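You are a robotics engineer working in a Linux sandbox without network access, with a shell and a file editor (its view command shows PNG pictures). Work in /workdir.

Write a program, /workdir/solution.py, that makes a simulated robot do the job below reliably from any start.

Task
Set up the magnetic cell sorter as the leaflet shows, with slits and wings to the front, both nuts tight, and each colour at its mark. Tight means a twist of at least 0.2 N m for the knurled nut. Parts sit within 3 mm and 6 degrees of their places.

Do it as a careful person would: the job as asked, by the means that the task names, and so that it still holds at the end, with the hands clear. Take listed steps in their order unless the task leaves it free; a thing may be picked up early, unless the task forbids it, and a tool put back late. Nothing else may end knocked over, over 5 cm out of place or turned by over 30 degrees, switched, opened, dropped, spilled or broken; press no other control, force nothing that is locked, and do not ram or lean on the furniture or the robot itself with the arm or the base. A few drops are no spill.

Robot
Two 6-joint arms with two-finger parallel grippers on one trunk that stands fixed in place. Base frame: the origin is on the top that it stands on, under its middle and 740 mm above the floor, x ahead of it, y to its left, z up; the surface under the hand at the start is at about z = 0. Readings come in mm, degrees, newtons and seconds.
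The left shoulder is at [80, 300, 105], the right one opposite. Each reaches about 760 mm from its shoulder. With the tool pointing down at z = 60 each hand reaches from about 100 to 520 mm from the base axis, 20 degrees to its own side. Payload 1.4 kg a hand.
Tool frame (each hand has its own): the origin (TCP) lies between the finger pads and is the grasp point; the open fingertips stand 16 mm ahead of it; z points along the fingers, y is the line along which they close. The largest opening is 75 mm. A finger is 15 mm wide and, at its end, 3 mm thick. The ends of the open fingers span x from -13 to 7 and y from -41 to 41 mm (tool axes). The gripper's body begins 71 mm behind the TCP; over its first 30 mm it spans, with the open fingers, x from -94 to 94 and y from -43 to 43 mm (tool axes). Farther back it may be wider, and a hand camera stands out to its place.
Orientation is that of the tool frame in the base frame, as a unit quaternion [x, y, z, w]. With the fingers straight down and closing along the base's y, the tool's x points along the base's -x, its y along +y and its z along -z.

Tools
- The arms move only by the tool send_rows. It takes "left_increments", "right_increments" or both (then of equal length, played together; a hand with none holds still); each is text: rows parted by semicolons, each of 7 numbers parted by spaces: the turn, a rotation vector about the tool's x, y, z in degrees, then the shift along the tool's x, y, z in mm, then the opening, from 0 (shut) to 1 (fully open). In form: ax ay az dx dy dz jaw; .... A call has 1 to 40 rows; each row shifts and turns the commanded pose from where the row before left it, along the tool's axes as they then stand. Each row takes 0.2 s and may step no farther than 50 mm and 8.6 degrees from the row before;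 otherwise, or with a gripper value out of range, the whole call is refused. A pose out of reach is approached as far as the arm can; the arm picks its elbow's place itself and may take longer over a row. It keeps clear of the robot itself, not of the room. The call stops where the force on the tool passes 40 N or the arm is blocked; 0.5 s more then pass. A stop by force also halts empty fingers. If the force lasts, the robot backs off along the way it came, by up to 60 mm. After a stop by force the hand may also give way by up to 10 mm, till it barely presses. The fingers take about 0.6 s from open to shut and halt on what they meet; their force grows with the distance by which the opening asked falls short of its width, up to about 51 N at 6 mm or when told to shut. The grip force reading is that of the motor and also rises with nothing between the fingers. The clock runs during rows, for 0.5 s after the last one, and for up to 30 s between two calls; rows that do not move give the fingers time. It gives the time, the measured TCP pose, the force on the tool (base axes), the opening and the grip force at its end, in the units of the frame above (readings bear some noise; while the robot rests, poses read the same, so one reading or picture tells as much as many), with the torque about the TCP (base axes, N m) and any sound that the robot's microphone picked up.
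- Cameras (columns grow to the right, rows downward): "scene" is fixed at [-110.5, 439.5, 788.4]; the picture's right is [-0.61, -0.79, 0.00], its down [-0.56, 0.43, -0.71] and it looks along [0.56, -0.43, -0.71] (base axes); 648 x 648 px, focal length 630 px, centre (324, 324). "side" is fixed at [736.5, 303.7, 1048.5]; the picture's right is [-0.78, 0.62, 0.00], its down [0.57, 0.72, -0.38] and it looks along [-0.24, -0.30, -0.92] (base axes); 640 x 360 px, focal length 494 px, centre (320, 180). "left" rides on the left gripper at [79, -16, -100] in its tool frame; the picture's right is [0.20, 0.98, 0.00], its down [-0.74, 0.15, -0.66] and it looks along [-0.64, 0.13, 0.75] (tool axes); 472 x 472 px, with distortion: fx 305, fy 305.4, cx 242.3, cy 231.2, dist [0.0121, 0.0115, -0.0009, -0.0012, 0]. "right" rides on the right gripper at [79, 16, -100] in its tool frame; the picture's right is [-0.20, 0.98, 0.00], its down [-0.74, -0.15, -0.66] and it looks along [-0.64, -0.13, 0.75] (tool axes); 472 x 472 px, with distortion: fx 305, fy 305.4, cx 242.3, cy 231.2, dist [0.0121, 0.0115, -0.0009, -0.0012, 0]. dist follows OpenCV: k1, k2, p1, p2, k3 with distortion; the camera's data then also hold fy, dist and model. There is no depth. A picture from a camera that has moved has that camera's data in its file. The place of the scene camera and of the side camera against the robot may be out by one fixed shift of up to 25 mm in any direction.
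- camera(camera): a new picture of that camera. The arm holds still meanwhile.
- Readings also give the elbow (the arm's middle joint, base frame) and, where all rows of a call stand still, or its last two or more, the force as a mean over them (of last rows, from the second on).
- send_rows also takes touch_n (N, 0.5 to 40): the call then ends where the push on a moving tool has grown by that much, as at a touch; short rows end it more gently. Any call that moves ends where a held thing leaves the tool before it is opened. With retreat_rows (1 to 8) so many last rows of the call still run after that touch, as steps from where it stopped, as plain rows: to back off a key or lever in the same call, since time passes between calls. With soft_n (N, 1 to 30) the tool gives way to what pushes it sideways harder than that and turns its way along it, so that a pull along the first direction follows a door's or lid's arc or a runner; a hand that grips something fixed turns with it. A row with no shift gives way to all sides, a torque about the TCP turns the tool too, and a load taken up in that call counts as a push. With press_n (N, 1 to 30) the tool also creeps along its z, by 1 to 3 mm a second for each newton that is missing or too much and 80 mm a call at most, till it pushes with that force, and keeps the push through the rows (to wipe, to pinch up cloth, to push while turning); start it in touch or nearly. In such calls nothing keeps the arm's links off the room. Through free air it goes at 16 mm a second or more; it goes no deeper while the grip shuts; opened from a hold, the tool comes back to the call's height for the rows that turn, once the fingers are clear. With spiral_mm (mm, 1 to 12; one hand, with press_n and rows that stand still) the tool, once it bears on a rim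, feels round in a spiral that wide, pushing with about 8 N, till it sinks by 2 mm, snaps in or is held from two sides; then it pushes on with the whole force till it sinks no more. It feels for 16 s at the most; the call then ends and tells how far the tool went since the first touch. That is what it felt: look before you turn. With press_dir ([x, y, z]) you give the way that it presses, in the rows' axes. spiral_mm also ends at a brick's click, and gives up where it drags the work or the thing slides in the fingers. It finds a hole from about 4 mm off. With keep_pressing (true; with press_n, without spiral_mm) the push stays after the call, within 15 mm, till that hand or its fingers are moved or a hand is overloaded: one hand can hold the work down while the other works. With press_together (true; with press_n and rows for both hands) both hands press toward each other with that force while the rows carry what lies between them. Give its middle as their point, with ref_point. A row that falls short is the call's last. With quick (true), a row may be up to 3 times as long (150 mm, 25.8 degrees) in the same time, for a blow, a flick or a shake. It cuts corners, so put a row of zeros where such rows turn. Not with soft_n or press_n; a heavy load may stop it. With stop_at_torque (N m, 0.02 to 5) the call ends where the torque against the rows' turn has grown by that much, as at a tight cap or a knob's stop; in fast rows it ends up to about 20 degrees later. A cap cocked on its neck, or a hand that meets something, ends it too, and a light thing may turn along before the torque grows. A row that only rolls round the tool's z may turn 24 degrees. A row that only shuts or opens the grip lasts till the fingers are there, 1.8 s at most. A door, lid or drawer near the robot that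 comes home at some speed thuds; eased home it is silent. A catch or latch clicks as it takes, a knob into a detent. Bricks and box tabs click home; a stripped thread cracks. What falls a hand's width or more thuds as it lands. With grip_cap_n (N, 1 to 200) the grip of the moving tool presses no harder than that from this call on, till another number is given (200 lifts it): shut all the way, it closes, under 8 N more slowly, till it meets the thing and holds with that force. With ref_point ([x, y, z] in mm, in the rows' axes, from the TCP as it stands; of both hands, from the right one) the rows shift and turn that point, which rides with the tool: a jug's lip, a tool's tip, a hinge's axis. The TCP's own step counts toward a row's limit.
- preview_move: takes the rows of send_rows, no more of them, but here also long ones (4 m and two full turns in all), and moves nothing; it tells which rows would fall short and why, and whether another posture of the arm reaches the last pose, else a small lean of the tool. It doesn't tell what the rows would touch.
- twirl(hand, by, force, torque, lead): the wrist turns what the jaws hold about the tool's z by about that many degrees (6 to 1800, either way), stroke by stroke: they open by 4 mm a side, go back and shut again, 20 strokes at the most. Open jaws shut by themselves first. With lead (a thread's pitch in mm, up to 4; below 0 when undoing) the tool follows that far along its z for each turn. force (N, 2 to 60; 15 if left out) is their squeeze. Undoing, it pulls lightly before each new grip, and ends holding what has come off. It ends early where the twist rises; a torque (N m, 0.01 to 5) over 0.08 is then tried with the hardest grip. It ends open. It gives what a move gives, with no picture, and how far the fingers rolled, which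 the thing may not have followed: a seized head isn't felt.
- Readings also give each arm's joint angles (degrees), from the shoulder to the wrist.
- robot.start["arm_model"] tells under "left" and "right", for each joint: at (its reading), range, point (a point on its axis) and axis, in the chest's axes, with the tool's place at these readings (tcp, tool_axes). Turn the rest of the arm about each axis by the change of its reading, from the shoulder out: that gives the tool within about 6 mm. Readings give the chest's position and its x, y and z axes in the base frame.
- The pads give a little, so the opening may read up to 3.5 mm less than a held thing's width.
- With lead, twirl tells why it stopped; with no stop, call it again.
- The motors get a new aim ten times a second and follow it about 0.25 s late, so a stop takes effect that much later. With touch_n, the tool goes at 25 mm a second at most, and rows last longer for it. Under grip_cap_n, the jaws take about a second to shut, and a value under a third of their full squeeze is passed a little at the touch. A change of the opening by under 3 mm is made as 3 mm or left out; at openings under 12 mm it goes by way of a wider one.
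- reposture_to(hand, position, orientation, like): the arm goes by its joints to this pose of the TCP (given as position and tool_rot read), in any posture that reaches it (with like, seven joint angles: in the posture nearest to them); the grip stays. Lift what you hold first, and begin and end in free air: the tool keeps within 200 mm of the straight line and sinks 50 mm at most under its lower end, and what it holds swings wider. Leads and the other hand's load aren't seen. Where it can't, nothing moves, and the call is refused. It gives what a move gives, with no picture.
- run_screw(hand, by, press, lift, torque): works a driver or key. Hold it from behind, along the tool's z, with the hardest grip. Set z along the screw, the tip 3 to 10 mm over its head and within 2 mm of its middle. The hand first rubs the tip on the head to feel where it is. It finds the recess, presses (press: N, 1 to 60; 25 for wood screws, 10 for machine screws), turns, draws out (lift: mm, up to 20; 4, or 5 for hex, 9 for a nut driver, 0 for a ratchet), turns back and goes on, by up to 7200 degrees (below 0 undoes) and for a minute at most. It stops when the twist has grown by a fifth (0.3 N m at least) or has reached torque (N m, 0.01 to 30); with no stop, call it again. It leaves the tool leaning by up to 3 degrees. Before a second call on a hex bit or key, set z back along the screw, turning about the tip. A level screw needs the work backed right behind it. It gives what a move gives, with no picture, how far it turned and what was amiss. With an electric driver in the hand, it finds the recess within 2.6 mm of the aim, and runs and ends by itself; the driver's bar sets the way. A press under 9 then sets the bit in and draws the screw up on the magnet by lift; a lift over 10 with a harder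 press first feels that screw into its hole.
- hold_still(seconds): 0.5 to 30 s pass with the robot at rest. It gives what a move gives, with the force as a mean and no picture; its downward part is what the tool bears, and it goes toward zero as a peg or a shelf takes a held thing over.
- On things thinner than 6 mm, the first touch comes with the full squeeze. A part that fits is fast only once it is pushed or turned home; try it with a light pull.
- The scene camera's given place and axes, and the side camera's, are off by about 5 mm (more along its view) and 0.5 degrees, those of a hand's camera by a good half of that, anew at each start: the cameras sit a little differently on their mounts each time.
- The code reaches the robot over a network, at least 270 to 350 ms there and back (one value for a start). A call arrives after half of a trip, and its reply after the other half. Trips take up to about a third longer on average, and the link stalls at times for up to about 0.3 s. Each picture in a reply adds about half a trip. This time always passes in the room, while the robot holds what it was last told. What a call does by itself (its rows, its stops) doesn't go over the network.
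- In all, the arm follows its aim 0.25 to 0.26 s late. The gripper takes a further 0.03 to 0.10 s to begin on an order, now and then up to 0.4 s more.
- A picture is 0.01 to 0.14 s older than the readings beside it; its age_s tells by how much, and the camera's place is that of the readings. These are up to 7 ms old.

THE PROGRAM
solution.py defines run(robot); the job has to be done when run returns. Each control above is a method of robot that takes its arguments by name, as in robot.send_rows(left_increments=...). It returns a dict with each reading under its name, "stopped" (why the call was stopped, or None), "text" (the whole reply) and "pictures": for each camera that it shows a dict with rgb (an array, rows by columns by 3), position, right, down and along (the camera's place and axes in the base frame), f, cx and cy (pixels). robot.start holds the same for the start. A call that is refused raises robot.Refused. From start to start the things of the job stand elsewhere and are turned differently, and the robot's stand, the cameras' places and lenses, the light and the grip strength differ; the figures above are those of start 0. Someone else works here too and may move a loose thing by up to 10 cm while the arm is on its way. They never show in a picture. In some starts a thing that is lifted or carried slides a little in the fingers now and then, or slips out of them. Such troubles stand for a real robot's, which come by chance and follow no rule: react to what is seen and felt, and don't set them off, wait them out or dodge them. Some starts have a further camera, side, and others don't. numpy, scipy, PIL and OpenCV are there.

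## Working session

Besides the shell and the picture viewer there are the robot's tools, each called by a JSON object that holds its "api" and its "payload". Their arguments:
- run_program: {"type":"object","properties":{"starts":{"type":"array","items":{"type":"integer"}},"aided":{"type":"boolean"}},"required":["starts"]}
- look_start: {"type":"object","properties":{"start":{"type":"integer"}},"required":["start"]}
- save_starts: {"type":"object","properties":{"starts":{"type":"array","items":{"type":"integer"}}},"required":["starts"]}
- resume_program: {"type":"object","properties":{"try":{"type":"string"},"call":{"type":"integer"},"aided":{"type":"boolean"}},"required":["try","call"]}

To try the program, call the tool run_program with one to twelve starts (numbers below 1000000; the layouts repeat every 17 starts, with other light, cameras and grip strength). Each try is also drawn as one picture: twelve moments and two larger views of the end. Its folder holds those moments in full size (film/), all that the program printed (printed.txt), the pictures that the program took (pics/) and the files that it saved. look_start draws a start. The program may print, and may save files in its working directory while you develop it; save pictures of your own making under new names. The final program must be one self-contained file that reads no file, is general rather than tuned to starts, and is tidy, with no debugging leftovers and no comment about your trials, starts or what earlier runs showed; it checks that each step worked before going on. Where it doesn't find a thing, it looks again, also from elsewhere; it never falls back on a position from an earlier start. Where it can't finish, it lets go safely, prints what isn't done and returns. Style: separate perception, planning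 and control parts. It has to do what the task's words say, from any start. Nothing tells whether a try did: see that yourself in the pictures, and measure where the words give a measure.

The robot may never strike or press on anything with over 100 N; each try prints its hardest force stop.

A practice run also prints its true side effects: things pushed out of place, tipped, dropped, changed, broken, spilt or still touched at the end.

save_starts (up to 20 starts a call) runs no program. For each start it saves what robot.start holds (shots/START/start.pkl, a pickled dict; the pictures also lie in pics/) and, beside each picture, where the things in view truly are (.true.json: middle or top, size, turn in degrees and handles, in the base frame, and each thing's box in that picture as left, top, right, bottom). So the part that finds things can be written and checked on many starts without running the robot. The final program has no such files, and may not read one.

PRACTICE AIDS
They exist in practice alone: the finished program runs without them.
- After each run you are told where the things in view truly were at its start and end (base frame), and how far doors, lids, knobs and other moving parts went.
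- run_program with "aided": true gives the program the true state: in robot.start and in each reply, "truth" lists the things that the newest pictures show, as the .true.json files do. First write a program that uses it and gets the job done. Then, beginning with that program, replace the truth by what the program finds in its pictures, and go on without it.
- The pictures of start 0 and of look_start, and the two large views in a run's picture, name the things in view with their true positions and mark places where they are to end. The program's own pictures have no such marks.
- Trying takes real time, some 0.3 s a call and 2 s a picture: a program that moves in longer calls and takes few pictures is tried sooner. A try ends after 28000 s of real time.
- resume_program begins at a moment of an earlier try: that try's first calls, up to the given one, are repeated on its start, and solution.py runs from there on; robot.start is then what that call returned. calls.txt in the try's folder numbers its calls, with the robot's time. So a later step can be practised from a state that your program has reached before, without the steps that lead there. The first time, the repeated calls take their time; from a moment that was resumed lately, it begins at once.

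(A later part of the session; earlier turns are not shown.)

```bash
cd /workdir; cat > src/a_kin.py <<'E'
import numpy as np
import cv2
from scipy.spatial.transform import Rotation as Rot

UP = np.array([0.0, 0.0, 1.0])
HANDS = ("left", "right")


# ---------------------------------------------------------------- geometry

def unit(v):
    v = np.asarray(v, float)
    return v / np.linalg.norm(v, axis=-1, keepdims=True)


def wrap(deg):
    return (deg + 180.0) % 360.0 - 180.0


def axis_rot(axis, deg):
    """Rotation matrices about the coordinate axis 0, 1 or 2."""
    a = np.radians(np.asarray(deg, float))
    i, j = (axis + 1) % 3, (axis + 2) % 3
    R = np.zeros(a.shape + (3, 3))
    R[..., axis, axis] = 1.0
    R[..., i, i] = R[..., j, j] = np.cos(a)
    R[..., j, i] = np.sin(a)
    R[..., i, j] = -np.sin(a)
    return R


def pose(R=None, p=(0.0, 0.0, 0.0)):
    """Homogeneous transforms; broadcasts over leading axes."""
    R = np.eye(3) if R is None else np.asarray(R, float)
    p = np.asarray(p, float)
    T = np.zeros(np.broadcast_shapes(R.shape[:-2], p.shape[:-1]) + (4, 4))
    T[..., :3, :3] = R
    T[..., :3, 3] = p
    T[..., 3, 3] = 1.0
    return T


def flat_pose(x, y, yaw, z=0.0):
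    return pose(axis_rot(2, yaw), (x, y, z))


def inv(T):
    Rt = np.swapaxes(T[..., :3, :3], -1, -2)
    return pose(Rt, -(Rt @ T[..., :3, 3:])[..., 0])


def apply(T, pts):
    return np.asarray(pts, float) @ T[:3, :3].T + T[:3, 3]


def shifted(T, d):
    T = np.array(T, float)
    T[..., :3, 3] += d
    return T


def rotvec(R):
    return np.degrees(cv2.Rodrigues(np.ascontiguousarray(R[:3, :3]))[0].ravel())


def from_rotvec(deg):
    return cv2.Rodrigues(np.radians(np.asarray(deg, float)))[0]


def yaw_of(T):
    return float(np.degrees(np.arctan2(T[1, 0] - T[0, 1], T[0, 0] + T[1, 1])))


def tool_rot(heading, tilt):
    """Tool axes with level jaws, the fingers leaning from straight down toward the heading."""
    return axis_rot(2, heading) @ axis_rot(1, 180.0 - np.asarray(tilt, float))


def blend(A, B, s):
    return pose(A[:3, :3] @ from_rotvec(s * rotvec(A[:3, :3].T @ B[:3, :3])),
                (1 - s) * A[:3, 3] + s * B[:3, 3])


# -------------------------------------------------------------- kinematics

class Kinematics:
    """One arm. Joints: swing, shoulder, elbow, pitch, yaw, roll, in degrees as read."""

    SHOULDER_OUT, UPPER, FORE, FORE_BEND = 20.0, 264.03, 252.24, 13.76
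    WRIST, HAND, CRANK = 74.0, 166.3, 44.0
    LOW = np.array([-148.0, -88.0, 2.0, -88.0, 2.0, -118.0])
    HIGH = np.array([173.0, 118.0, 175.0, 88.0, 178.0, 118.0])

    def __init__(self, hand):
        self.sign = 1.0 if hand == "right" else -1.0
        self.root = np.array([60.0, -300.0 * self.sign, 105.0])

    def chain(self, q):
        """Shoulder, elbow, pitch joint and yaw joint as points, and the tool pose."""
        q = np.asarray(q, float)
        swing = axis_rot(2, self.sign * q[..., 0])
        shoulder = self.root + self.SHOULDER_OUT * swing[..., :, 0]
        elbow = shoulder + self.UPPER * (swing @ axis_rot(1, q[..., 1]))[..., :, 2]
        pitch = elbow + self.FORE * (swing @ axis_rot(1, q[..., 1] + q[..., 2] - self.FORE_BEND))[..., :, 2]
        R = swing @ axis_rot(1, q[..., 1] + q[..., 2] + q[..., 3])
        yaw = pitch + self.WRIST * R[..., :, 2]
        R = R @ axis_rot(0, self.sign * (q[..., 4] - 90.0)) @ axis_rot(2, self.sign * q[..., 5])
        return shoulder, elbow, pitch, yaw, pose(R, yaw + self.HAND * R[..., :, 2] + self.CRANK * R[..., :, 0])

    def forward(self, q):
        return self.chain(q)[4]

    def inverse(self, T):
        """Joint angles, and the least room in degrees to a limit (negative: out of reach)."""
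        R = T[..., :3, :3]
        w = T[..., :3, 3] - self.HAND * R[..., :, 2] - self.CRANK * R[..., :, 0] - self.root
        swing = np.degrees(np.arctan2(w[..., 1], w[..., 0]))
        L = axis_rot(2, -swing) @ R
        total = np.degrees(np.arctan2(L[..., 0, 2], L[..., 2, 2]))
        total = np.where(total < -45.0, total + 360.0, total)
        yaw = -np.degrees(np.arcsin(np.clip(L[..., 1, 2], -1, 1)))
        roll = np.degrees(np.arctan2(L[..., 1, 0], L[..., 1, 1]))
        r = np.hypot(w[..., 0], w[..., 1]) - self.SHOULDER_OUT - self.WRIST * np.sin(np.radians(total))
        h = w[..., 2] - self.WRIST * np.cos(np.radians(total))
        d = np.hypot(r, h)
        bend = np.arccos(np.clip((d * d - self.UPPER ** 2 - self.FORE ** 2) / (2 * self.UPPER * self.FORE), -1, 1))
        shoulder = np.degrees(np.arctan2(r, h) - np.arctan2(self.FORE * np.sin(bend), self.UPPER + self.FORE * np.cos(bend)))
        elbow = np.degrees(bend) + self.FORE_BEND
        q = np.stack([self.sign * swing, shoulder, elbow, total - shoulder - elbow,
                      90.0 + self.sign * yaw, self.sign * roll], -1)
        room = np.minimum(q - self.LOW, self.HIGH - q).min(-1)
        return q, np.minimum(room, self.UPPER + self.FORE - d)
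E
cat > dev/t_kin.py <<'E'
import pickle,sys; sys.path.insert(0,'src')
from a_kin import *
np.set_printoptions(precision=2,suppress=True,linewidth=200)
for s in [0,1,13]:
    d=pickle.load(open(f'shots/{s}/start.pkl','rb'))
    for h in HANDS:
        k=Kinematics(h); q=np.array(d[h+'_joint angles'])[[0,1,3,4,5,6]]
        T=k.forward(q); M=pose(Rot.from_quat(d[h+'_tool_rot']).as_matrix(),d[h+'_position'])
        print(T[:3,3]-M[:3,3],rotvec(inv(T)@M),k.inverse(M)[0]-q)
k=Kinematics('right')
for z in [15,40,80,130,150,170,200,230,260]:
  out=[]
  for t in [0,10,20,30,40,50,60,75,90]:
    r=np.arange(0,800,5.)
    T=pose(tool_rot(0,t),np.stack([60+r,-300+0*r,z+0*r],-1))
    q,m=k.inverse(T); ok=r[(m>3)&(q[:,1]>-30)]
    out.append(f'{t}:{ok.min():.0f}-{ok.max():.0f}' if len(ok) else f'{t}:none')
  print(z,*out)
E
python3 dev/t_kin.py
```

```text
[-0.16 -0.05  0.1 ] [-0.03 -0.02 -0.01] [ 0.01  0.02 -0.01 -0.03  0.03  0.02]
[-0.25 -0.18  0.12] [ 0.11 -0.    0.02] [ 0.07  0.06 -0.06 -0.    0.11  0.09]
[ 0.24  0.06 -0.21] [-0.02  0.02 -0.03] [ 0.02 -0.03  0.01  0.05  0.02  0.04]
[ 0.17 -0.04 -0.04] [0.02 0.12 0.13] [-0.    0.09 -0.11  0.15  0.02  0.12]
[ 0.13  0.26 -0.09] [-0.02 -0.06  0.07] [ 0.06 -0.09  0.1  -0.07  0.02 -0.01]
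[ 0.1   0.18 -0.36] [0.03 0.08 0.05] [ 0.01  0.05 -0.13  0.1   0.08  0.06]
15 0:85-460 10:130-505 20:170-550 30:210-595 40:240-635 50:260-675 60:280-710 75:340-750 90:525-770
40 0:95-450 10:135-495 20:180-540 30:215-585 40:250-630 50:275-670 60:290-710 75:335-750 90:495-770
80 0:100-420 10:140-480 20:185-525 30:225-570 40:260-615 50:290-660 60:310-700 75:315-745 90:400-770
130 0:95-360 10:140-440 20:180-495 30:225-545 40:265-595 50:300-640 60:325-685 75:345-735 90:335-765
150 0:135-315 10:135-415 20:175-485 30:220-535 40:260-580 50:300-630 60:330-675 75:350-730 90:340-765
170 0:none 10:130-390 20:170-470 30:215-520 40:260-570 50:295-620 60:330-665 75:355-725 90:355-760
200 0:none 10:205-310 20:160-435 30:205-495 40:250-550 50:295-600 60:330-650 75:360-710 90:365-750
230 0:none 10:none 20:185-380 30:190-470 40:240-525 50:285-580 60:325-630 75:365-695 90:375-740
260 0:none 10:none 20:none 30:170-430 40:220-495 50:270-555 60:315-610 75:360-680 90:380-730
```

```bash
cd /workdir; cat > dev/e1.py <<'E'
import pickle, os, time
def reading(r,h): return pose(Rot.from_quat(r[h+'_tool_rot']).as_matrix(), r[h+'_position'])
def rows_to(A,B,jaw,step=40,ang=8):
    n=max(1,int(np.ceil(max(np.linalg.norm(A[:3,3]-B[:3,3])/step,np.linalg.norm(rotvec(inv(A)@B))/ang))))
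    out=[];P=A
    for i in range(1,n+1):
        Q=blend(A,B,i/n);D=inv(P)@Q;P=Q
        out.append(' '.join('%.3f'%v for v in [*rotvec(D),*D[:3,3],jaw]))
    return out
def run(robot):
    np.set_printoptions(precision=2,suppress=True,linewidth=200)
    print(os.getcwd(), [m for m in dir(robot) if not m.startswith('_')])
    print(robot.start.get('truth'))
    log=[]
    st={'r':robot.start}
    cmd={h:reading(robot.start,h) for h in HANDS}
    def go(h,T,jaw=1,**kw):
        t0=time.time()
        r=robot.send_rows(**{h+'_increments':';'.join(rows_to(cmd[h],T,jaw))},**kw)
        cmd[h]=T; st['r']=r
        M=reading(r,h)
        print(h,'t',r['time_s'],'err',M[:3,3]-T[:3,3],rotvec(inv(T)@M),'F',r[h+'_wrist_force'],r['stopped'],list(r['pictures']),'real %.1f'%(time.time()-t0))
        return r
    def cam(c):
        t0=time.time()
        r=robot.camera(camera=c); log.append((c,r)); print('cam',c,r['time_s'],'real %.1f'%(time.time()-t0)); return r
    r=go('left',pose(tool_rot(0,20),(400,295,200))); print(r['text']); print(r.keys())
    for i in range(3): go('left',cmd['left'])
    for i in range(6): go('left',shifted(cmd['left'],(0,-1,0)))
    for i in range(6): go('left',shifted(cmd['left'],(0,0,1)))
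    for i in range(6): go('left',shifted(cmd['left'],(1,0,0)))
    r=cam('left'); print(r['text']); print(r.keys())
    for P,hd,t in [((400,200,200),-20,15),((350,100,200),-40,15),((250,130,170),-40,10),((200,140,150),-40,5),((260,60,150),-50,5),((420,60,200),-30,25),((500,200,120),-15,15),((600,120,100),-20,40)]:
        go('left',pose(tool_rot(hd,t),P)); cam('left')
    go('left',pose(tool_rot(0,20),(400,295,200)),0);cam('left')
    go('left',cmd['left'],0.3);cam('left')
    go('left',cmd['left'],0.6);cam('left')
    cam('scene');cam('side')
    pickle.dump(log,open('log.pkl','wb'))
E
cat src/a_kin.py dev/e1.py > solution.py
```

```text
(no output)
```

{"api": "run_program", "payload": {"starts": [3], "aided": true}}

```text
start 3: the program crashed; ended at 25 s after 23 calls; force stops 0; side effects: none; picture: runs/002_start3/film.png
truly, at the start (base frame, mm): sorter stand middle [509.0, -5.0, 77.0], turned 85.0 degrees; collecting rack middle [519.0, 256.0, 18.0], turned 178.0 degrees; magnet bar middle [765.0, 37.0, 15.0], turned 175.0 degrees; collecting tube middle [313.0, 86.0, 42.0], turned -178.0 degrees; separation column middle [286.0, 10.0, 52.0], turned -170.0 degrees; cell strainer middle [76.0, -50.0, 14.0], turned 39.0 degrees; collecting tube middle [401.0, 89.0, 42.0], turned -178.0 degrees; separation column middle [243.0, 2.0, 52.0], turned -170.0 degrees; cell strainer middle [403.0, -138.0, 14.0], turned 84.0 degrees; collecting tube middle [270.0, 85.0, 42.0], turned -178.0 degrees; separation column middle [200.0, -6.0, 52.0], turned -170.0 degrees; cell strainer middle [189.0, 135.0, 14.0], turned -46.0 degrees; collecting tube middle [357.0, 88.0, 42.0], turned -178.0 degrees; separation column middle [156.0, -14.0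, 52.0], turned -170.0 degrees; cell strainer middle [376.0, 162.0, 14.0], turned 117.0 degrees; knurled nut middle [637.0, -36.0, 8.0], turned -171.0 degrees
truly, at the end (base frame, mm): sorter stand middle [509.0, -5.0, 77.0], turned 85.0 degrees; collecting rack middle [519.0, 256.0, 18.0], turned 178.0 degrees; magnet bar middle [765.0, 37.0, 15.0], turned 175.0 degrees; collecting tube middle [313.0, 86.0, 42.0], turned -178.0 degrees; separation column middle [286.0, 10.0, 52.0], turned -170.0 degrees; cell strainer middle [76.0, -50.0, 14.0], turned 39.0 degrees; collecting tube middle [401.0, 89.0, 42.0], turned -178.0 degrees; separation column middle [243.0, 2.0, 52.0], turned -170.0 degrees; cell strainer middle [403.0, -138.0, 14.0], turned 84.0 degrees; collecting tube middle [270.0, 85.0, 42.0], turned -178.0 degrees; separation column middle [200.0, -6.0, 52.0], turned -170.0 degrees; cell strainer middle [189.0, 135.0, 14.0], turned -46.0 degrees; collecting tube middle [357.0, 88.0, 42.0], turned -178.0 degrees; separation column middle [156.0, -14.0, 52.0], turned -170.0 degrees; cell strainer middle [376.0, 162.0, 14.0], turned 117.0 degrees; knurled nut middle [637.0, -36.0, 8.0], turned -171.0 degrees
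ts allow a turn about the tool's z of", 'chest position', 'chest axes', 'truth', 'pictures'])
left t 2.4 err [-0.8 -0.1 -2.9] [0.36 1.24 0.05] F [1.0, 0.8, 0.1] None [] real 0.6
left t 3.5 err [-0.8 -0.1 -2.8] [0.36 1.11 0.05] F [1.4, 0.4, 1.6] None [] real 0.7
left t 4.6 err [-0.9 -0.1 -2.8] [0.36 1.11 0.05] F [0.9, 0.9, 2.1] None [] real 0.6
left t 5.7 err [-0.8  0.7 -2.8] [0.36 1.11 0.05] F [0.2, 0.3, 0.3] None [] real 0.7
left t 6.7 err [-1.1  1.3 -2.9] [0.38 1.11 0.17] F [1.8, 0.4, 1.8] None [] real 1.3
left t 7.8 err [-0.7  0.8 -2.8] [0.36 1.   0.05] F [4.7, 0.9, 2.1] None [] real 0.7
left t 8.8 err [-0.9  0.4 -2.9] [0.47 1.11 0.03] F [1.7, 0.9, 0.9] None [] real 0.7
left t 9.9 err [-0.9  1.  -2.8] [0.47 1.   0.03] F [2.2, 1.1, 1.8] None [] real 0.8
left t 10.9 err [-0.7  0.8 -2.8] [0.47 1.   0.03] F [2.1, 0.0, 1.4] None [] real 0.6
left t 12.0 err [-0.7  0.8 -3.7] [0.47 1.11 0.03] F [0.4, 0.9, -0.4] None [] real 1.2
left t 13.1 err [-0.9  0.2 -4.7] [0.47 1.   0.03] F [0.2, 0.3, -1.6] None [] real 0.7
left t 14.2 err [-0.8  0.2 -5.7] [0.47 1.   0.03] F [-0.1, 0.6, -0.7] None [] real 0.9
left t 15.2 err [-0.5  0.4 -6.2] [0.47 0.89 0.03] F [-0.4, 0.0, -2.3] None [] real 0.7
left t 16.3 err [ 0.1  0.  -5.6] [0.47 0.66 0.03] F [0.0, 0.4, -1.7] None [] real 0.7
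left t 17.4 err [ 0.6  0.2 -5.6] [0.47 0.55 0.03] F [-1.4, 0.2, -2.8] None [] real 1.3
left t 18.5 err [ 0.8  0.2 -3.7] [0.47 0.08 0.03] F [-1.9, 0.7, -2.4] None [] real 0.9
left t 19.6 err [ 0.2 -0.1 -2.7] [ 0.47 -0.04  0.03] F [-2.0, 0.3, -2.4] None [] real 0.8
left t 20.6 err [ 0.3  0.7 -1.4] [ 0.56 -0.28 -0.1 ] F [-5.2, -0.2, -3.7] None [] real 0.8
left t 21.7 err [-0.5 -0.2 -0.2] [ 0.47 -0.51  0.03] F [-2.8, 0.6, -3.5] None [] real 0.8
left t 22.8 err [-0.2  0.   0.4] [ 0.45 -0.62 -0.08] F [-3.3, 0.3, -2.7] None [] real 1.2
left t 23.9 err [-0.3  0.   0.1] [ 0.45 -0.51 -0.08] F [-3.4, 0.3, -3.5] None [] real 0.8
Traceback (most recent call last):
  File "solution.py", line 164, in run
    r=cam('left'); print(r['text']); print(r.keys())
  File "solution.py", line 158, in cam
    r=robot.camera(camera=c); log.append((c,r)); print('cam',c,r['time_s'],'real %.1f'%(time.time()-t0)); return r
                                                               ~^^^^^^^^^^
KeyError: 'time_s'
```

```bash
cd /workdir; ls -R runs | head -40; cut -c1-900 runs/002_start3/printed.txt | head -40; head -c 600 runs/002_start3/calls.txt
```

```text
runs:
002_start3

runs/002_start3:
calls.txt
film
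film.png
pics
printed.txt
solution.py

runs/002_start3/film:
00_0s.png
01_0s.png
02_6s.png
03_6s.png
04_11s.png
05_11s.png
06_16s.png
07_16s.png
08_22s.png
09_22s.png
10_25s.png
11_25s.png

runs/002_start3/pics:
000_left.json
000_left.png
000_right.json
000_right.png
000_scene.json
000_scene.png
000_side.json
000_side.png
027_left.json
027_left.png
/workdir/runs/002_start3 ['Refused', 'start']
[{'name': 'sorter stand', 'centre': [509.0, -5.0, 77.0], 'size': [236.0, 115.0, 154.0], 'yaw': 85.0, 'tilt': 0, 'foot_top_z': [0.0, 154.0]}, {'name': 'collecting rack', 'centre': [519.0, 256.0, 18.0], 'size': [158.0, 38.0, 36.0], 'yaw': 178.0, 'tilt': 0, 'foot_top_z': [0.0, 36.0]}, {'name': 'magnet bar', 'centre': [765.0, 37.0, 15.0], 'size': [224.0, 36.0, 30.0], 'yaw': 175.0, 'tilt': 0, 'foot_top_z': [0.0, 30.0]}, {'name': 'collecting tube', 'centre': [313.0, 86.0, 42.0], 'size': [12.0, 12.0, 75.0], 'yaw': -178.0, 'tilt': 0, 'foot_top_z': [4.0, 79.0]}, {'name': 'separation column', 'centre': [286.0, 10.0, 52.0], 'size': [17.0, 27.0, 93.0], 'yaw': -170.0, 'tilt': 0, 'foot_top_z': [5.0, 98.0]}, {'name': 'cell strainer', 'centre': [76.0, -50.0, 14.0], 'size': [22.0, 22.0, 28.0], 'yaw': 39.0, 'tilt': 0, 'foot_top_z': [0.0, 28.0]}, {'name': 'collecting tube', 'centre': [401.0, 89.0, 42.0], '
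left t 1.3 err [-0.9  0.  -2.9] [0.36 1.24 0.05] F [-0.2, 0.1, -1.7] None [] real 0.9
time_s: 1.3
left_position: [399.1, 295.0, 197.1]
left_tool_rot: [0.001, 0.987, -0.003, 0.163]
left_wrist_force: [-0.2, 0.1, -1.7]
left_torque: [-0.02, -0.01, -0.02]
left_gripper_width: 75.1
left_grip_force: 0.0
left_joint angles: [0.7, 9.1, 0.0, 77.9, 74.2, 89.9, 0.6]
left_elbow: [122.0, 299.1, 366.1]
right_position: [397.0, -295.2, 122.8]
right_tool_rot: [0.003, 1.0, 0.004, -0.011]
right_wrist_force: [-1.1, 0.2, -0.1]
right_torque: [0.01, -0.02, -0.02]
right_gripper_width: 75.1
right_grip_force: 0.1
right_joint angles: [0.5, 25.7, 0.0, 73.7, 81.8, 89.5, 0.8]
right_elbow: [194.0, -299.0, 343.0]
left joints allow a turn about the tool's z of: [120.0, -120.0]
chest position: [0.0, -0.0, 105.1]
chest axes: [[1.0, 0.0, 0.0], [0.0, 1.0, 0.0], [0.0, 0.0, 1.0]]
dict_keys(['stopped', 'text', 'time_s', 'left_position', 'left_tool_rot', 'left_wrist_force', 'left_torque', 'left_gripper_width', 'left_grip_force', 'left_joint angles', 'left_elbow', 'right_position', 'right_tool_rot', 'right_wrist_force', 'right_torque', 'right_gripper_width', 'right_grip_force', 'right_joint angles', 'right_elbow', "left joints allow a turn about the tool's z of", 'chest position', 'chest axes', 'truth', 'pictures'])
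left t 2.4 err [-0.8 -0.1 -2.9] [0.36 1.24 0.05] F [1.0, 0.8, 0.1] None [] real 0.6
left t 3.5 err [-0.8 -0.1 -2.8] [0.36 1.11 0.05] F [1.4, 0.4, 1.6] None [] real 0.7
left t 4.6 err [-0.9 -0.1 -2.8] [0.36 1.11 0.05] F [0.9, 0.9, 2.1] None [] real 0.6
left t 5.7 err [-0.8  0.7 -2.8] [0.36 1.11 0.05] F [0.2, 0.3, 0.3] None [] real 0.7
left t 6.7 err [-1.1  1.3 -2.9] [0.38 1.11 0.17] F [1.8, 0.4, 1.8] None [] real 1.3
left t 7.8 err [-0.7  0.8 -2.8] [0.36 1.   0.05] F [4.7, 0.9, 2.1] None [] real 0.7
left t 8.8 err [-0.9  0.4 -2.9] [0.47 1.11 0.03] F [1.7, 0.9, 0.9] None [] real 0.7
left t 9.9 err [-0.9  1.  -2.8] [0.47 1.   0.03] F [2.2, 1.1, 1.8] None [] real 0.8
left t 10.9 err [-0.7  0.8 -2.8] [0.47 1.   0.03] F [2.1, 0.0, 1.4] None [] real 0.6
left t 12.0 err [-0.7  0.8 -3.7] [0.47 1.11 0.03] F [0.4, 0.9, -0.4] None [] real 1.2
left t 13.1 err [-0.9  0.2 -4.7] [0.47 1.   0.03] F [0.2, 0.3, -1.6] None [] real 0.7
left t 14.2 err [-0.8  0.2 -5.7] [0.47 1.   0.03] F [-0.1, 0.6, -0.7] None [] real 0.9
left t 15.2 err [-0.5  0.4 -6.2] [0.47 0.89 0.03] F [-0.4, 0.0, -2.3] None [] real 0.7
left t 16.3 err [ 0.1  0.  -5.6] [0.47 0.66 0.03] F [0.0, 0.4, -1.7] None [] real 0.7
left t 17.4 err [ 0.6  0.2 -5.6] [0.47 0.55 0.03] F [-1.4, 0.2, -2.8] None [] real 1.3
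left t 18.5 err [ 0.8  0.2 -3.7] [0.47 0.08 0.03] F [-1.9, 0.7, -2.4] None [] real 0.9
1 1.3 s send_rows
2 2.4 s send_rows
3 3.5 s send_rows
4 4.6 s send_rows
5 5.7 s send_rows
6 6.7 s send_rows
7 7.8 s send_rows
8 8.8 s send_rows
9 9.9 s send_rows
10 10.9 s send_rows
11 12.0 s send_rows
12 13.1 s send_rows
13 14.2 s send_rows
14 15.2 s send_rows
15 16.3 s send_rows
16 17.4 s send_rows
17 18.5 s send_rows
18 19.6 s send_rows
19 20.6 s send_rows
20 21.7 s send_rows
21 22.8 s send_rows
22 23.9 s send_rows
23 24.2 s camera
```

```bash
cd /workdir; python3 - <<'E'
s=open('dev/e1.py').read()
s=s.replace("print('cam',c,r['time_s'],","print('cam',c,")
s=s.replace("""    for i in range(3): go('left',cmd['left'])
    for i in range(6): go('left',shifted(cmd['left'],(0,-1,0)))
    for i in range(6): go('left',shifted(cmd['left'],(0,0,1)))
    for i in range(6): go('left',shifted(cmd['left'],(1,0,0)))
""","")
s=s.replace("; print(r['text']); print(r.keys())\n    r=cam","\n    r=cam").replace("    print(robot.start.get('truth'))\n","")
open('dev/e1.py','w').write(s)
E
cat src/a_kin.py dev/e1.py > solution.py
```

```text
(no output)
```

{"api": "run_program", "payload": {"starts": [3]}}

```text
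start 3: the program ran to its end; ended at 27 s after 26 calls; force stops 0; side effects: none; picture: runs/003_start3/film.png
truly, at the start (base frame, mm): sorter stand middle [509.0, -5.0, 77.0], turned 85.0 degrees; collecting rack middle [519.0, 256.0, 18.0], turned 178.0 degrees; magnet bar middle [765.0, 37.0, 15.0], turned 175.0 degrees; collecting tube middle [313.0, 86.0, 42.0], turned -178.0 degrees; separation column middle [286.0, 10.0, 52.0], turned -170.0 degrees; cell strainer middle [76.0, -50.0, 14.0], turned 39.0 degrees; collecting tube middle [401.0, 89.0, 42.0], turned -178.0 degrees; separation column middle [243.0, 2.0, 52.0], turned -170.0 degrees; cell strainer middle [403.0, -138.0, 14.0], turned 84.0 degrees; collecting tube middle [270.0, 85.0, 42.0], turned -178.0 degrees; separation column middle [200.0, -6.0, 52.0], turned -170.0 degrees; cell strainer middle [189.0, 135.0, 14.0], turned -46.0 degrees; collecting tube middle [357.0, 88.0, 42.0], turned -178.0 degrees; separation column middle [156.0, -14.0, 52.0], turned -170.0 degrees; cell strainer middle [376.0, 162.0, 14.0], turned 117.0 degrees; knurled nut middle [637.0, -36.0, 8.0], turned -171.0 degrees
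truly, at the end (base frame, mm): sorter stand middle [509.0, -5.0, 77.0], turned 85.0 degrees; collecting rack middle [519.0, 256.0, 18.0], turned 178.0 degrees; magnet bar middle [765.0, 37.0, 15.0], turned 175.0 degrees; collecting tube middle [313.0, 86.0, 42.0], turned -178.0 degrees; separation column middle [286.0, 10.0, 52.0], turned -170.0 degrees; cell strainer middle [76.0, -50.0, 14.0], turned 39.0 degrees; collecting tube middle [401.0, 89.0, 42.0], turned -178.0 degrees; separation column middle [243.0, 2.0, 52.0], turned -170.0 degrees; cell strainer middle [403.0, -138.0, 14.0], turned 84.0 degrees; collecting tube middle [270.0, 85.0, 42.0], turned -178.0 degrees; separation column middle [200.0, -6.0, 52.0], turned -170.0 degrees; cell strainer middle [189.0, 135.0, 14.0], turned -46.0 degrees; collecting tube middle [357.0, 88.0, 42.0], turned -178.0 degrees; separation column middle [156.0, -14.0, 52.0], turned -170.0 degrees; cell strainer middle [376.0, 162.0, 14.0], turned 117.0 degrees; knurled nut middle [637.0, -36.0, 8.0], turned -171.0 degrees
/workdir/runs/003_start3 ['Refused', 'start']
left t 1.3 err [-1.3 -0.1 -2.9] [0.15 1.24 0.21] F [0.9, 0.2, -0.8] None [] real 0.9
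cam left real 1.3
taken
dict_keys(['stopped', 'text', 'taken', 'pictures'])
left t 3.3 err [0.5 2.7 0.3] [-0.53 -0.68 -0.76] F [-6.0, 1.3, -5.2] None [] real 0.9
cam left real 1.0
left t 5.3 err [ 1.3  1.7 -1.7] [-0.56 -0.12 -0.53] F [1.2, -1.1, 1.3] None [] real 0.9
cam left real 1.2
left t 7.5 err [-0.5  0.  -1.6] [0.2  0.78 0.23] F [3.7, -1.7, 2.6] None [] real 1.0
cam left real 1.0
left t 9.2 err [ 1.2 -2.   0.4] [ 0.51  0.05 -0.11] F [1.9, -1.0, 1.5] None [] real 0.8
cam left real 0.9
left t 11.3 err [1.1 2.5 0.4] [-0.24 -0.6  -0.76] F [-2.8, 4.6, -3.3] None [] real 1.1
cam left real 1.3
left t 13.7 err [-5.9  1.1  1.5] [0.68 0.46 0.34] F [-6.9, 4.6, -4.7] None [] real 1.1
cam left real 1.1
left t 16.1 err [-1.1  0.3  2.9] [-0.35 -0.6  -0.23] F [-6.6, 1.8, -2.9] None [] real 1.0
cam left real 1.0
left t 18.4 err [-1.   3.4  8.3] [-0.52 -0.41 -0.06] F [-6.9, 3.3, -1.1] None [] real 1.6
cam left real 1.0
left t 21.3 err [ 4.3 -4.  -3.5] [ 0.47 -0.15  0.03] F [4.3, -0.7, 2.3] None [] real 2.2
cam left real 1.0
left t 23.2 err [ 2.6 -3.1 -3.8] [ 0.34  0.3  -0.06] F [1.0, 0.6, -1.5] None [] real 1.2
cam left real 0.9
left t 25.0 err [ 2.5 -2.9 -3.3] [ 0.34  0.19 -0.06] F [1.8, -0.9, 0.6] None [] real 1.0
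cam left real 1.0
cam scene real 1.1
cam side real 0.8
```

```bash
cd /workdir; ls runs/*/pics | tail -40
```

```text
027_left.json
027_left.png

runs/003_start3/pics:
000_left.json
000_left.png
000_right.json
000_right.png
000_scene.json
000_scene.png
000_side.json
000_side.png
002_left.json
002_left.png
004_left.json
004_left.png
007_left.json
007_left.png
009_left.json
009_left.png
011_left.json
011_left.png
014_left.json
014_left.png
016_left.json
016_left.png
018_left.json
018_left.png
021_left.json
021_left.png
023_left.json
023_left.png
026_left.json
026_left.png
028_left.json
028_left.png
029_scene.json
029_scene.png
030_side.json
030_side.png
```

```bash
cd /workdir; cat > dev/mont.py <<'E'
import sys,cv2,numpy as np
def mont(ims,cols,out,labels=None):
    h=max(i.shape[0] for i in ims);w=max(i.shape[1] for i in ims)
    rows=(len(ims)+cols-1)//cols
    M=np.zeros((rows*h,cols*w,3),np.uint8)
    for k,i in enumerate(ims):
        i=i.copy()
        if labels: cv2.putText(i,str(labels[k]),(4,16),0,0.5,(0,255,255),1,cv2.LINE_AA)
        M[k//cols*h:k//cols*h+i.shape[0],k%cols*w:k%cols*w+i.shape[1]]=i
    cv2.imwrite(out,M)
if __name__=='__main__':
    out,cols,scale=sys.argv[1],int(sys.argv[2]),float(sys.argv[3]); fs=sys.argv[4:]
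    mont([cv2.resize(cv2.imread(f),None,fx=scale,fy=scale,interpolation=cv2.INTER_CUBIC if scale>1 else cv2.INTER_AREA) for f in fs],cols,out,[f.split('/')[-1][:-4] for f in fs])
E
python3 dev/mont.py v/a.png 4 1 $(ls runs/003_start3/pics/*left.png | tail -12)
```

```text
(no output)
```

View /workdir/v/a.png

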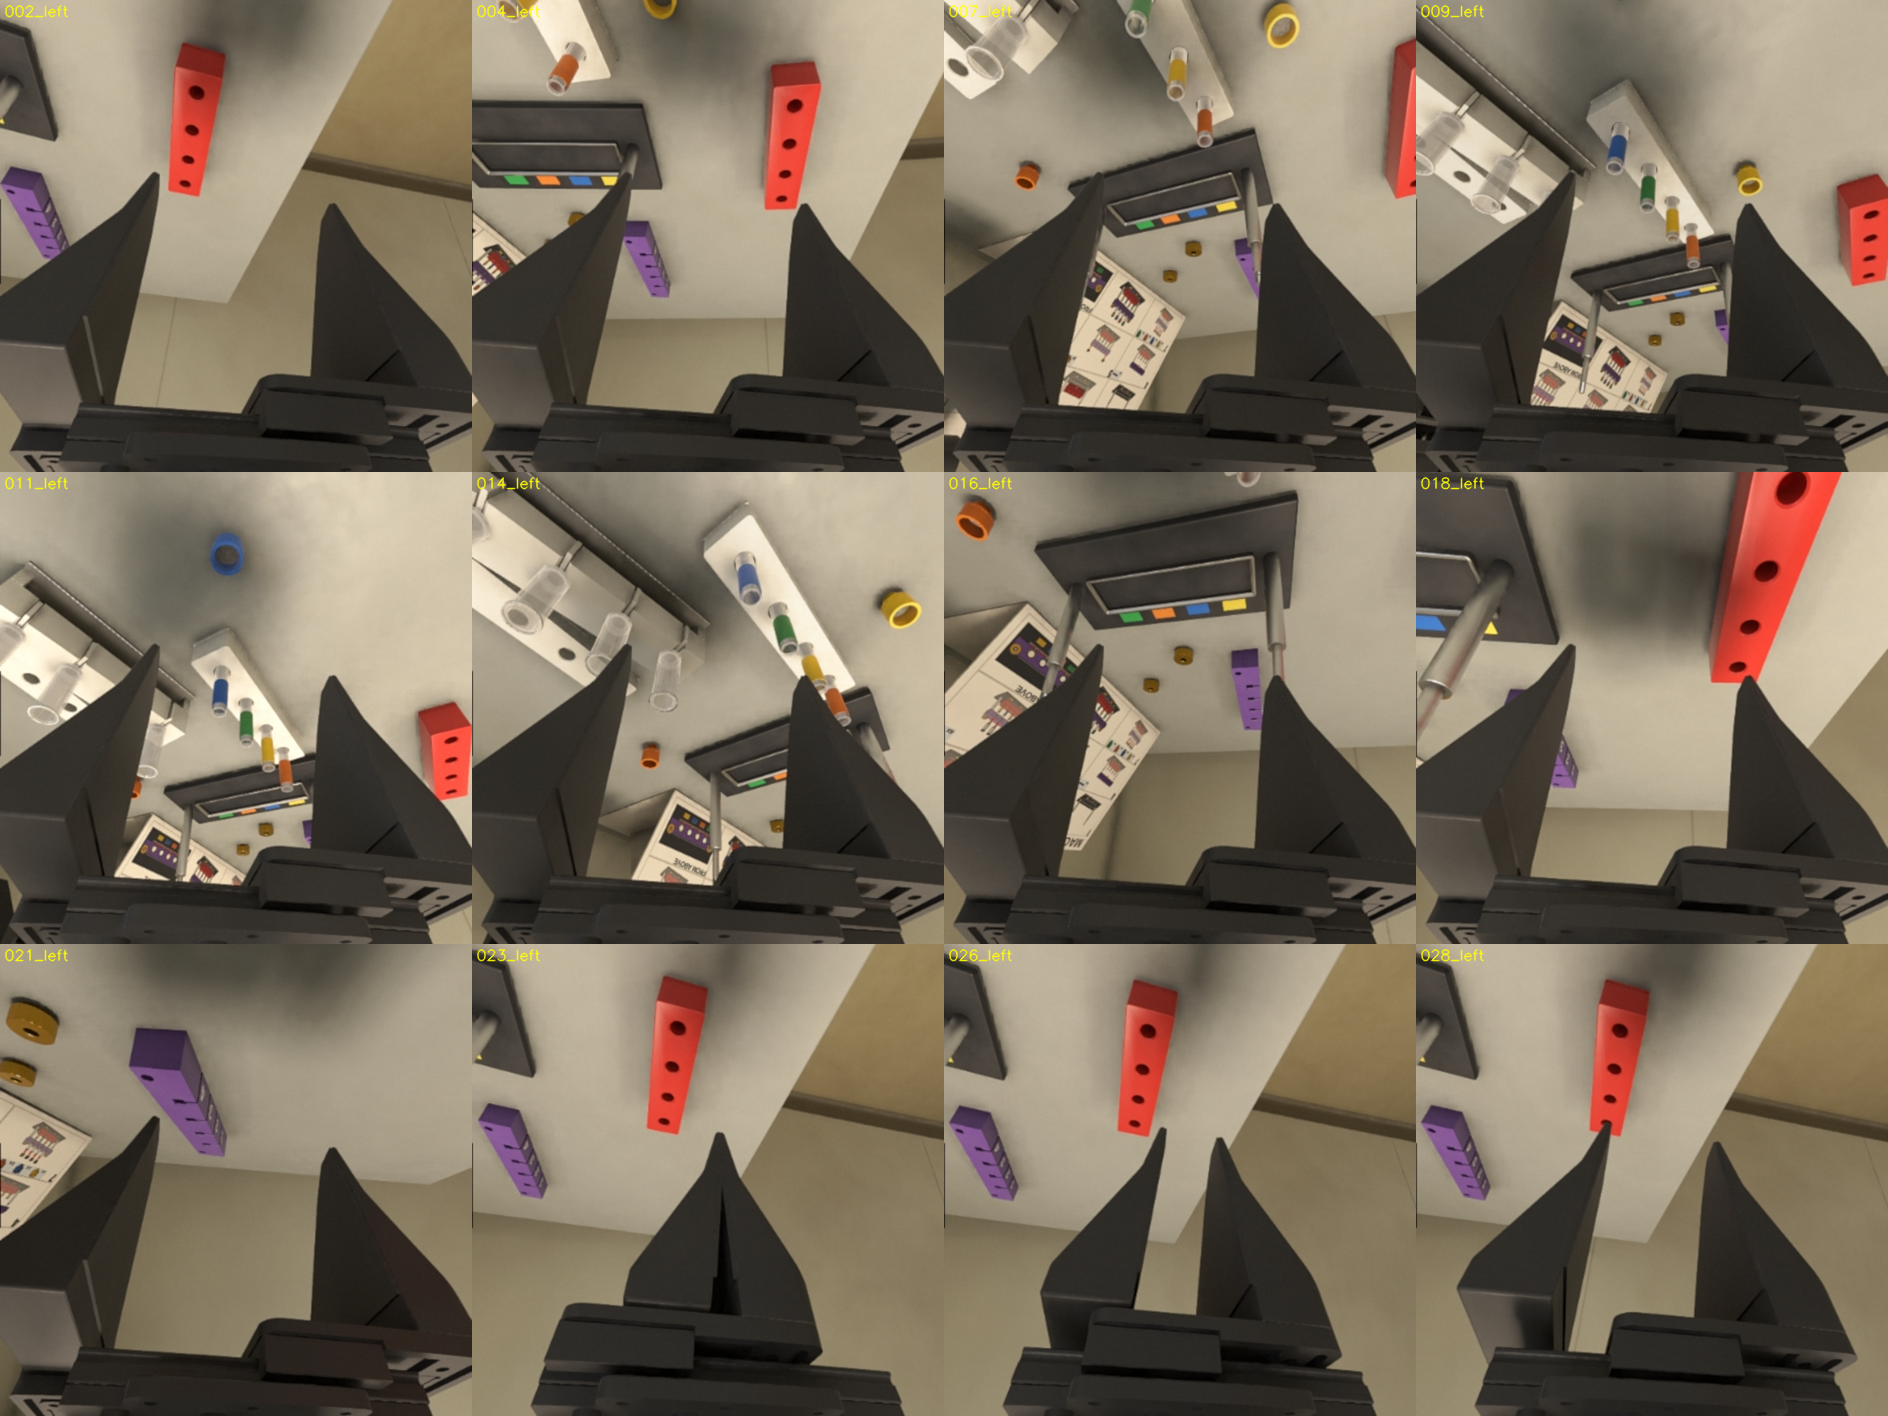

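```bash
cd /workdir; python3 - <<'E'
import cv2,sys; sys.path.insert(0,'dev')
from mont import mont
P='runs/003_start3/pics/'
def z(f,x0,y0,x1,y1,s): return cv2.rotate(cv2.resize(cv2.imread(P+f)[y0:y1,x0:x1],None,fx=s,fy=s,interpolation=cv2.INTER_CUBIC),cv2.ROTATE_180)
mont([z('014_left.png',0,0,472,260,3.5),z('016_left.png',0,0,472,260,3.5)],1,'v/a.png')
E
```

```text
(no output)
```

View /workdir/v/a.png

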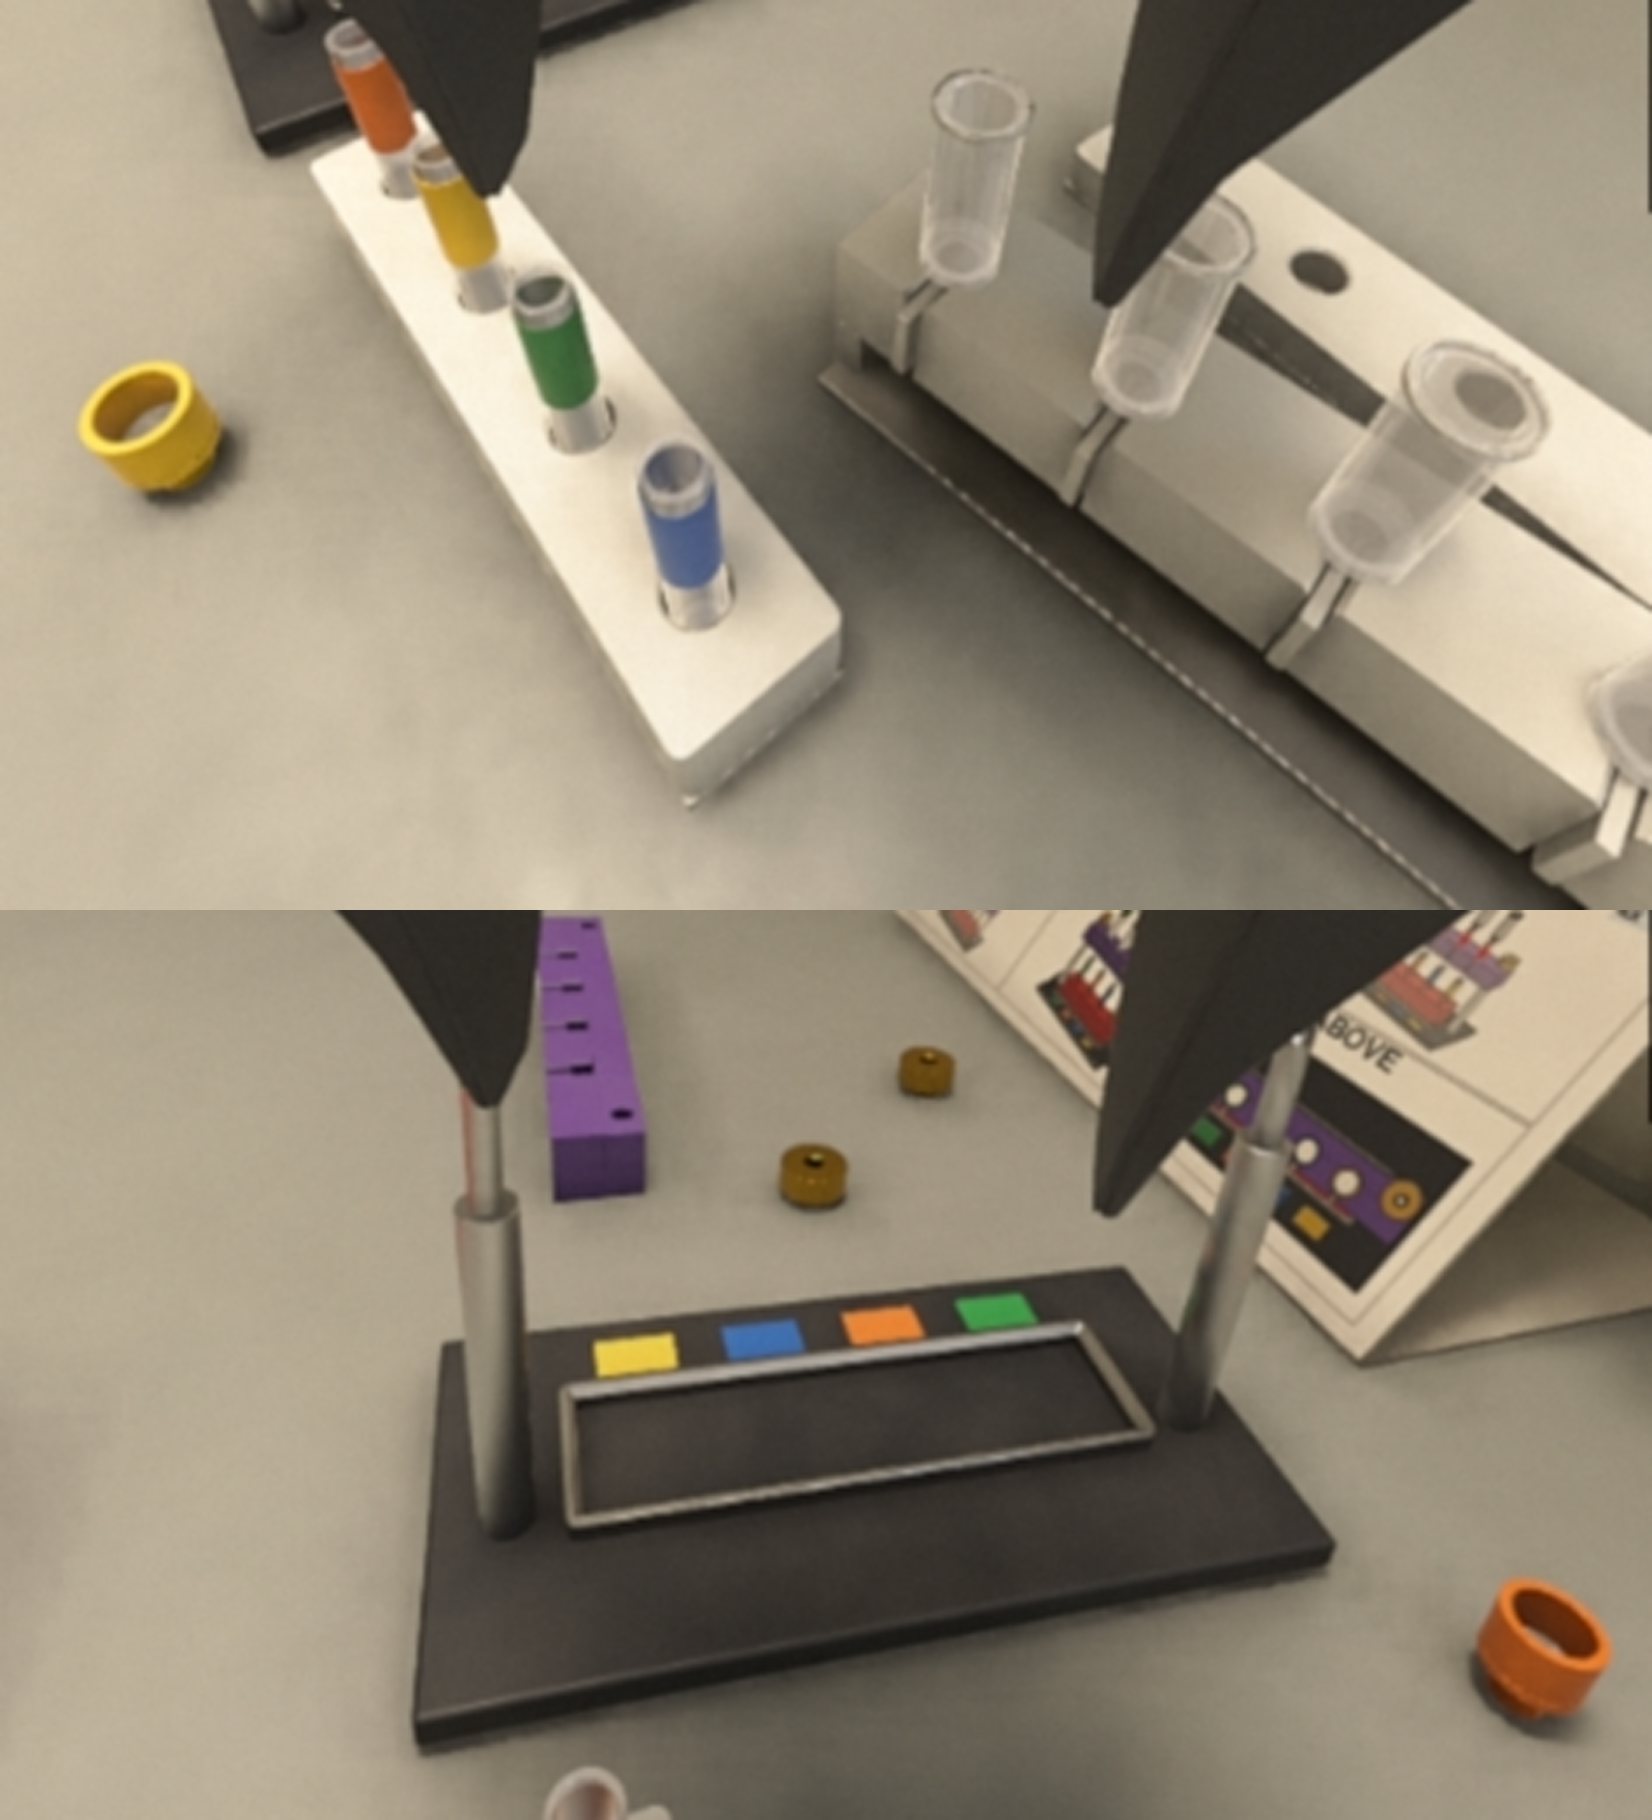

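```bash
cd /workdir; cat > dev/devlib.py <<'E'
import pickle, os, time
np.set_printoptions(precision=2,suppress=True,linewidth=200)
def reading(r,h): return pose(Rot.from_quat(r[h+'_tool_rot']).as_matrix(), r[h+'_position'])
def joints(r,h): return np.array(r[h+'_joint angles'])[[0,1,3,4,5,6]]
def rows_path(A,path,jaw,step=40,ang=8):
    out=[];P=A
    for B in path:
        A=P
        n=max(1,int(np.ceil(max(np.linalg.norm(A[:3,3]-B[:3,3])/step,np.linalg.norm(rotvec(inv(A)@B))/ang))))
        for i in range(1,n+1):
            Q=blend(A,B,i/n);D=inv(P)@Q;P=Q
            out.append(' '.join('%.3f'%v for v in [*rotvec(D),*D[:3,3],jaw]))
    return out
class Dev:
    def __init__(s,robot):
        s.robot=robot; s.r=robot.start; s.log=[]; s.cmd={h:reading(robot.start,h) for h in HANDS}; s.kin={h:Kinematics(h) for h in HANDS}
        s.jaw={h:1.0 for h in HANDS}; s.moves=[]; s.verbose=True
    def go(s,h,T,jaw=None,step=40,ang=8,**kw):
        if jaw is not None: s.jaw[h]=jaw
        path=T if isinstance(T,list) else [T]; T=path[-1]
        rows=rows_path(s.cmd[h],path,s.jaw[h],step,ang)
        for i in range(0,len(rows),40):
            r=s.robot.send_rows(**{h+'_increments':';'.join(rows[i:i+40])},**kw)
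            if r['stopped']: break
        s.cmd[h]=T; s.r=r; M=reading(r,h); s.moves.append((h,T,{k:v for k,v in r.items() if k!='pictures'}))
        if s.verbose or r['stopped']: print(h,'t',r['time_s'],'at',M[:3,3],'err',M[:3,3]-T[:3,3],rotvec(inv(T)@M),'F',r[h+'_wrist_force'],r[h+'_torque'],'w',r[h+'_gripper_width'],r[h+'_grip_force'],r['stopped'])
        return r
    def jgo(s,h,T,**kw):
        k=s.kin[h]; a=k.inverse(s.cmd[h])[0]; b=k.inverse(T)[0]; n=int(np.abs(a-b).max()/6)+1
        return s.go(h,[k.forward(a+(b-a)*i/n) for i in range(1,n+1)],**kw)
    def cam(s,c,tag=None):
        r=s.robot.camera(camera=c)
        s.log.append(dict(cam=c,pic=r['pictures'][c],state={k:v for k,v in s.r.items() if k!='pictures'},cmd=dict(s.cmd),tag=tag,truth=r.get('truth'),nmove=len(s.moves))); return r
    def save(s): pickle.dump(dict(log=s.log,moves=s.moves,start=s.robot.start),open('log.pkl','wb'))
def cam_mount(h):
    s=-1 if h=='left' else 1
    r=np.array([-0.203*s,0.979,0]);a=np.array([-0.643,-0.133*s,0.754]);a=unit(a);r=unit(r-a*(r@a))
    return pose(np.stack([r,np.cross(a,r),a],1),(79,16*s,-100))
E
cat > dev/e2.py <<'E'
def hand_pts():
    P=[(0,y,16) for y in(-41,0,41)]+[(x,y,z) for x in(-94,-44,10) for y in(-60,0,60) for z in(-71,-100)]+[(79+a,b,-100+c) for a in(-25,25) for b in(-40,40) for c in(-25,25)]+[(0,y,-30) for y in(-55,55)]
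    return np.array(P,float)
def run(robot):
    d=Dev(robot); d.verbose=False; rng=np.random.default_rng(1)
    tr=robot.start['truth']; st=[t for t in tr if t['name']=='sorter stand'][0]
    c=np.array(st['centre']);c[2]=20; HP=hand_pts()
    def ok(h,T):
        P=apply(T,HP)
        if P[:,2].min()<125: return False
        near=np.linalg.norm(P[:,:2]-c[:2],axis=1)<190
        if (P[near,2]<180).any(): return False
        if ((P[:,0]>470)&(P[:,1]<-150)).any(): return False
        if (np.hypot(P[:,0],P[:,1])<130).any(): return False
        return True
    for h in HANDS:
        k=d.kin[h]; s=1 if h=='left' else -1
        home=pose(tool_rot(0,30),(330,330*s,230))
        d.go(h,shifted(d.cmd[h],(-60,20*s,30))); d.jgo(h,home)
    for h in HANDS:
        k=d.kin[h]; M=cam_mount(h); n=0; s=1 if h=='left' else -1
        home=d.cmd[h]
        while n<36:
            R=tool_rot(rng.uniform(-120,120),rng.uniform(-35,45))@axis_rot(0,rng.uniform(-35,35))
            dist=rng.uniform(230,400)
            ray=unit([rng.uniform(-.15,.15),rng.uniform(-.45,-.2),1])
            pc=c-R@M[:3,:3]@ray*dist
            T=pose(R,pc-R@M[:3,3])
            q,m=k.inverse(T)
            if m<4 or q[1]<-30 or not ok(h,T): continue
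            a=k.inverse(d.cmd[h])[0]
            if not all(ok(h,k.forward(a+(q-a)*u)) for u in np.linspace(0.1,1,10)): continue
            r=d.jgo(h,T)
            if r['stopped']: d.save(); return
            d.cam(h); n+=1
            if n%9==0: d.cam('side'); d.cam('scene')
        d.jgo(h,home)
    d.save()
E
cat src/a_kin.py dev/devlib.py dev/e2.py > solution.py
```

```text
(no output)
```

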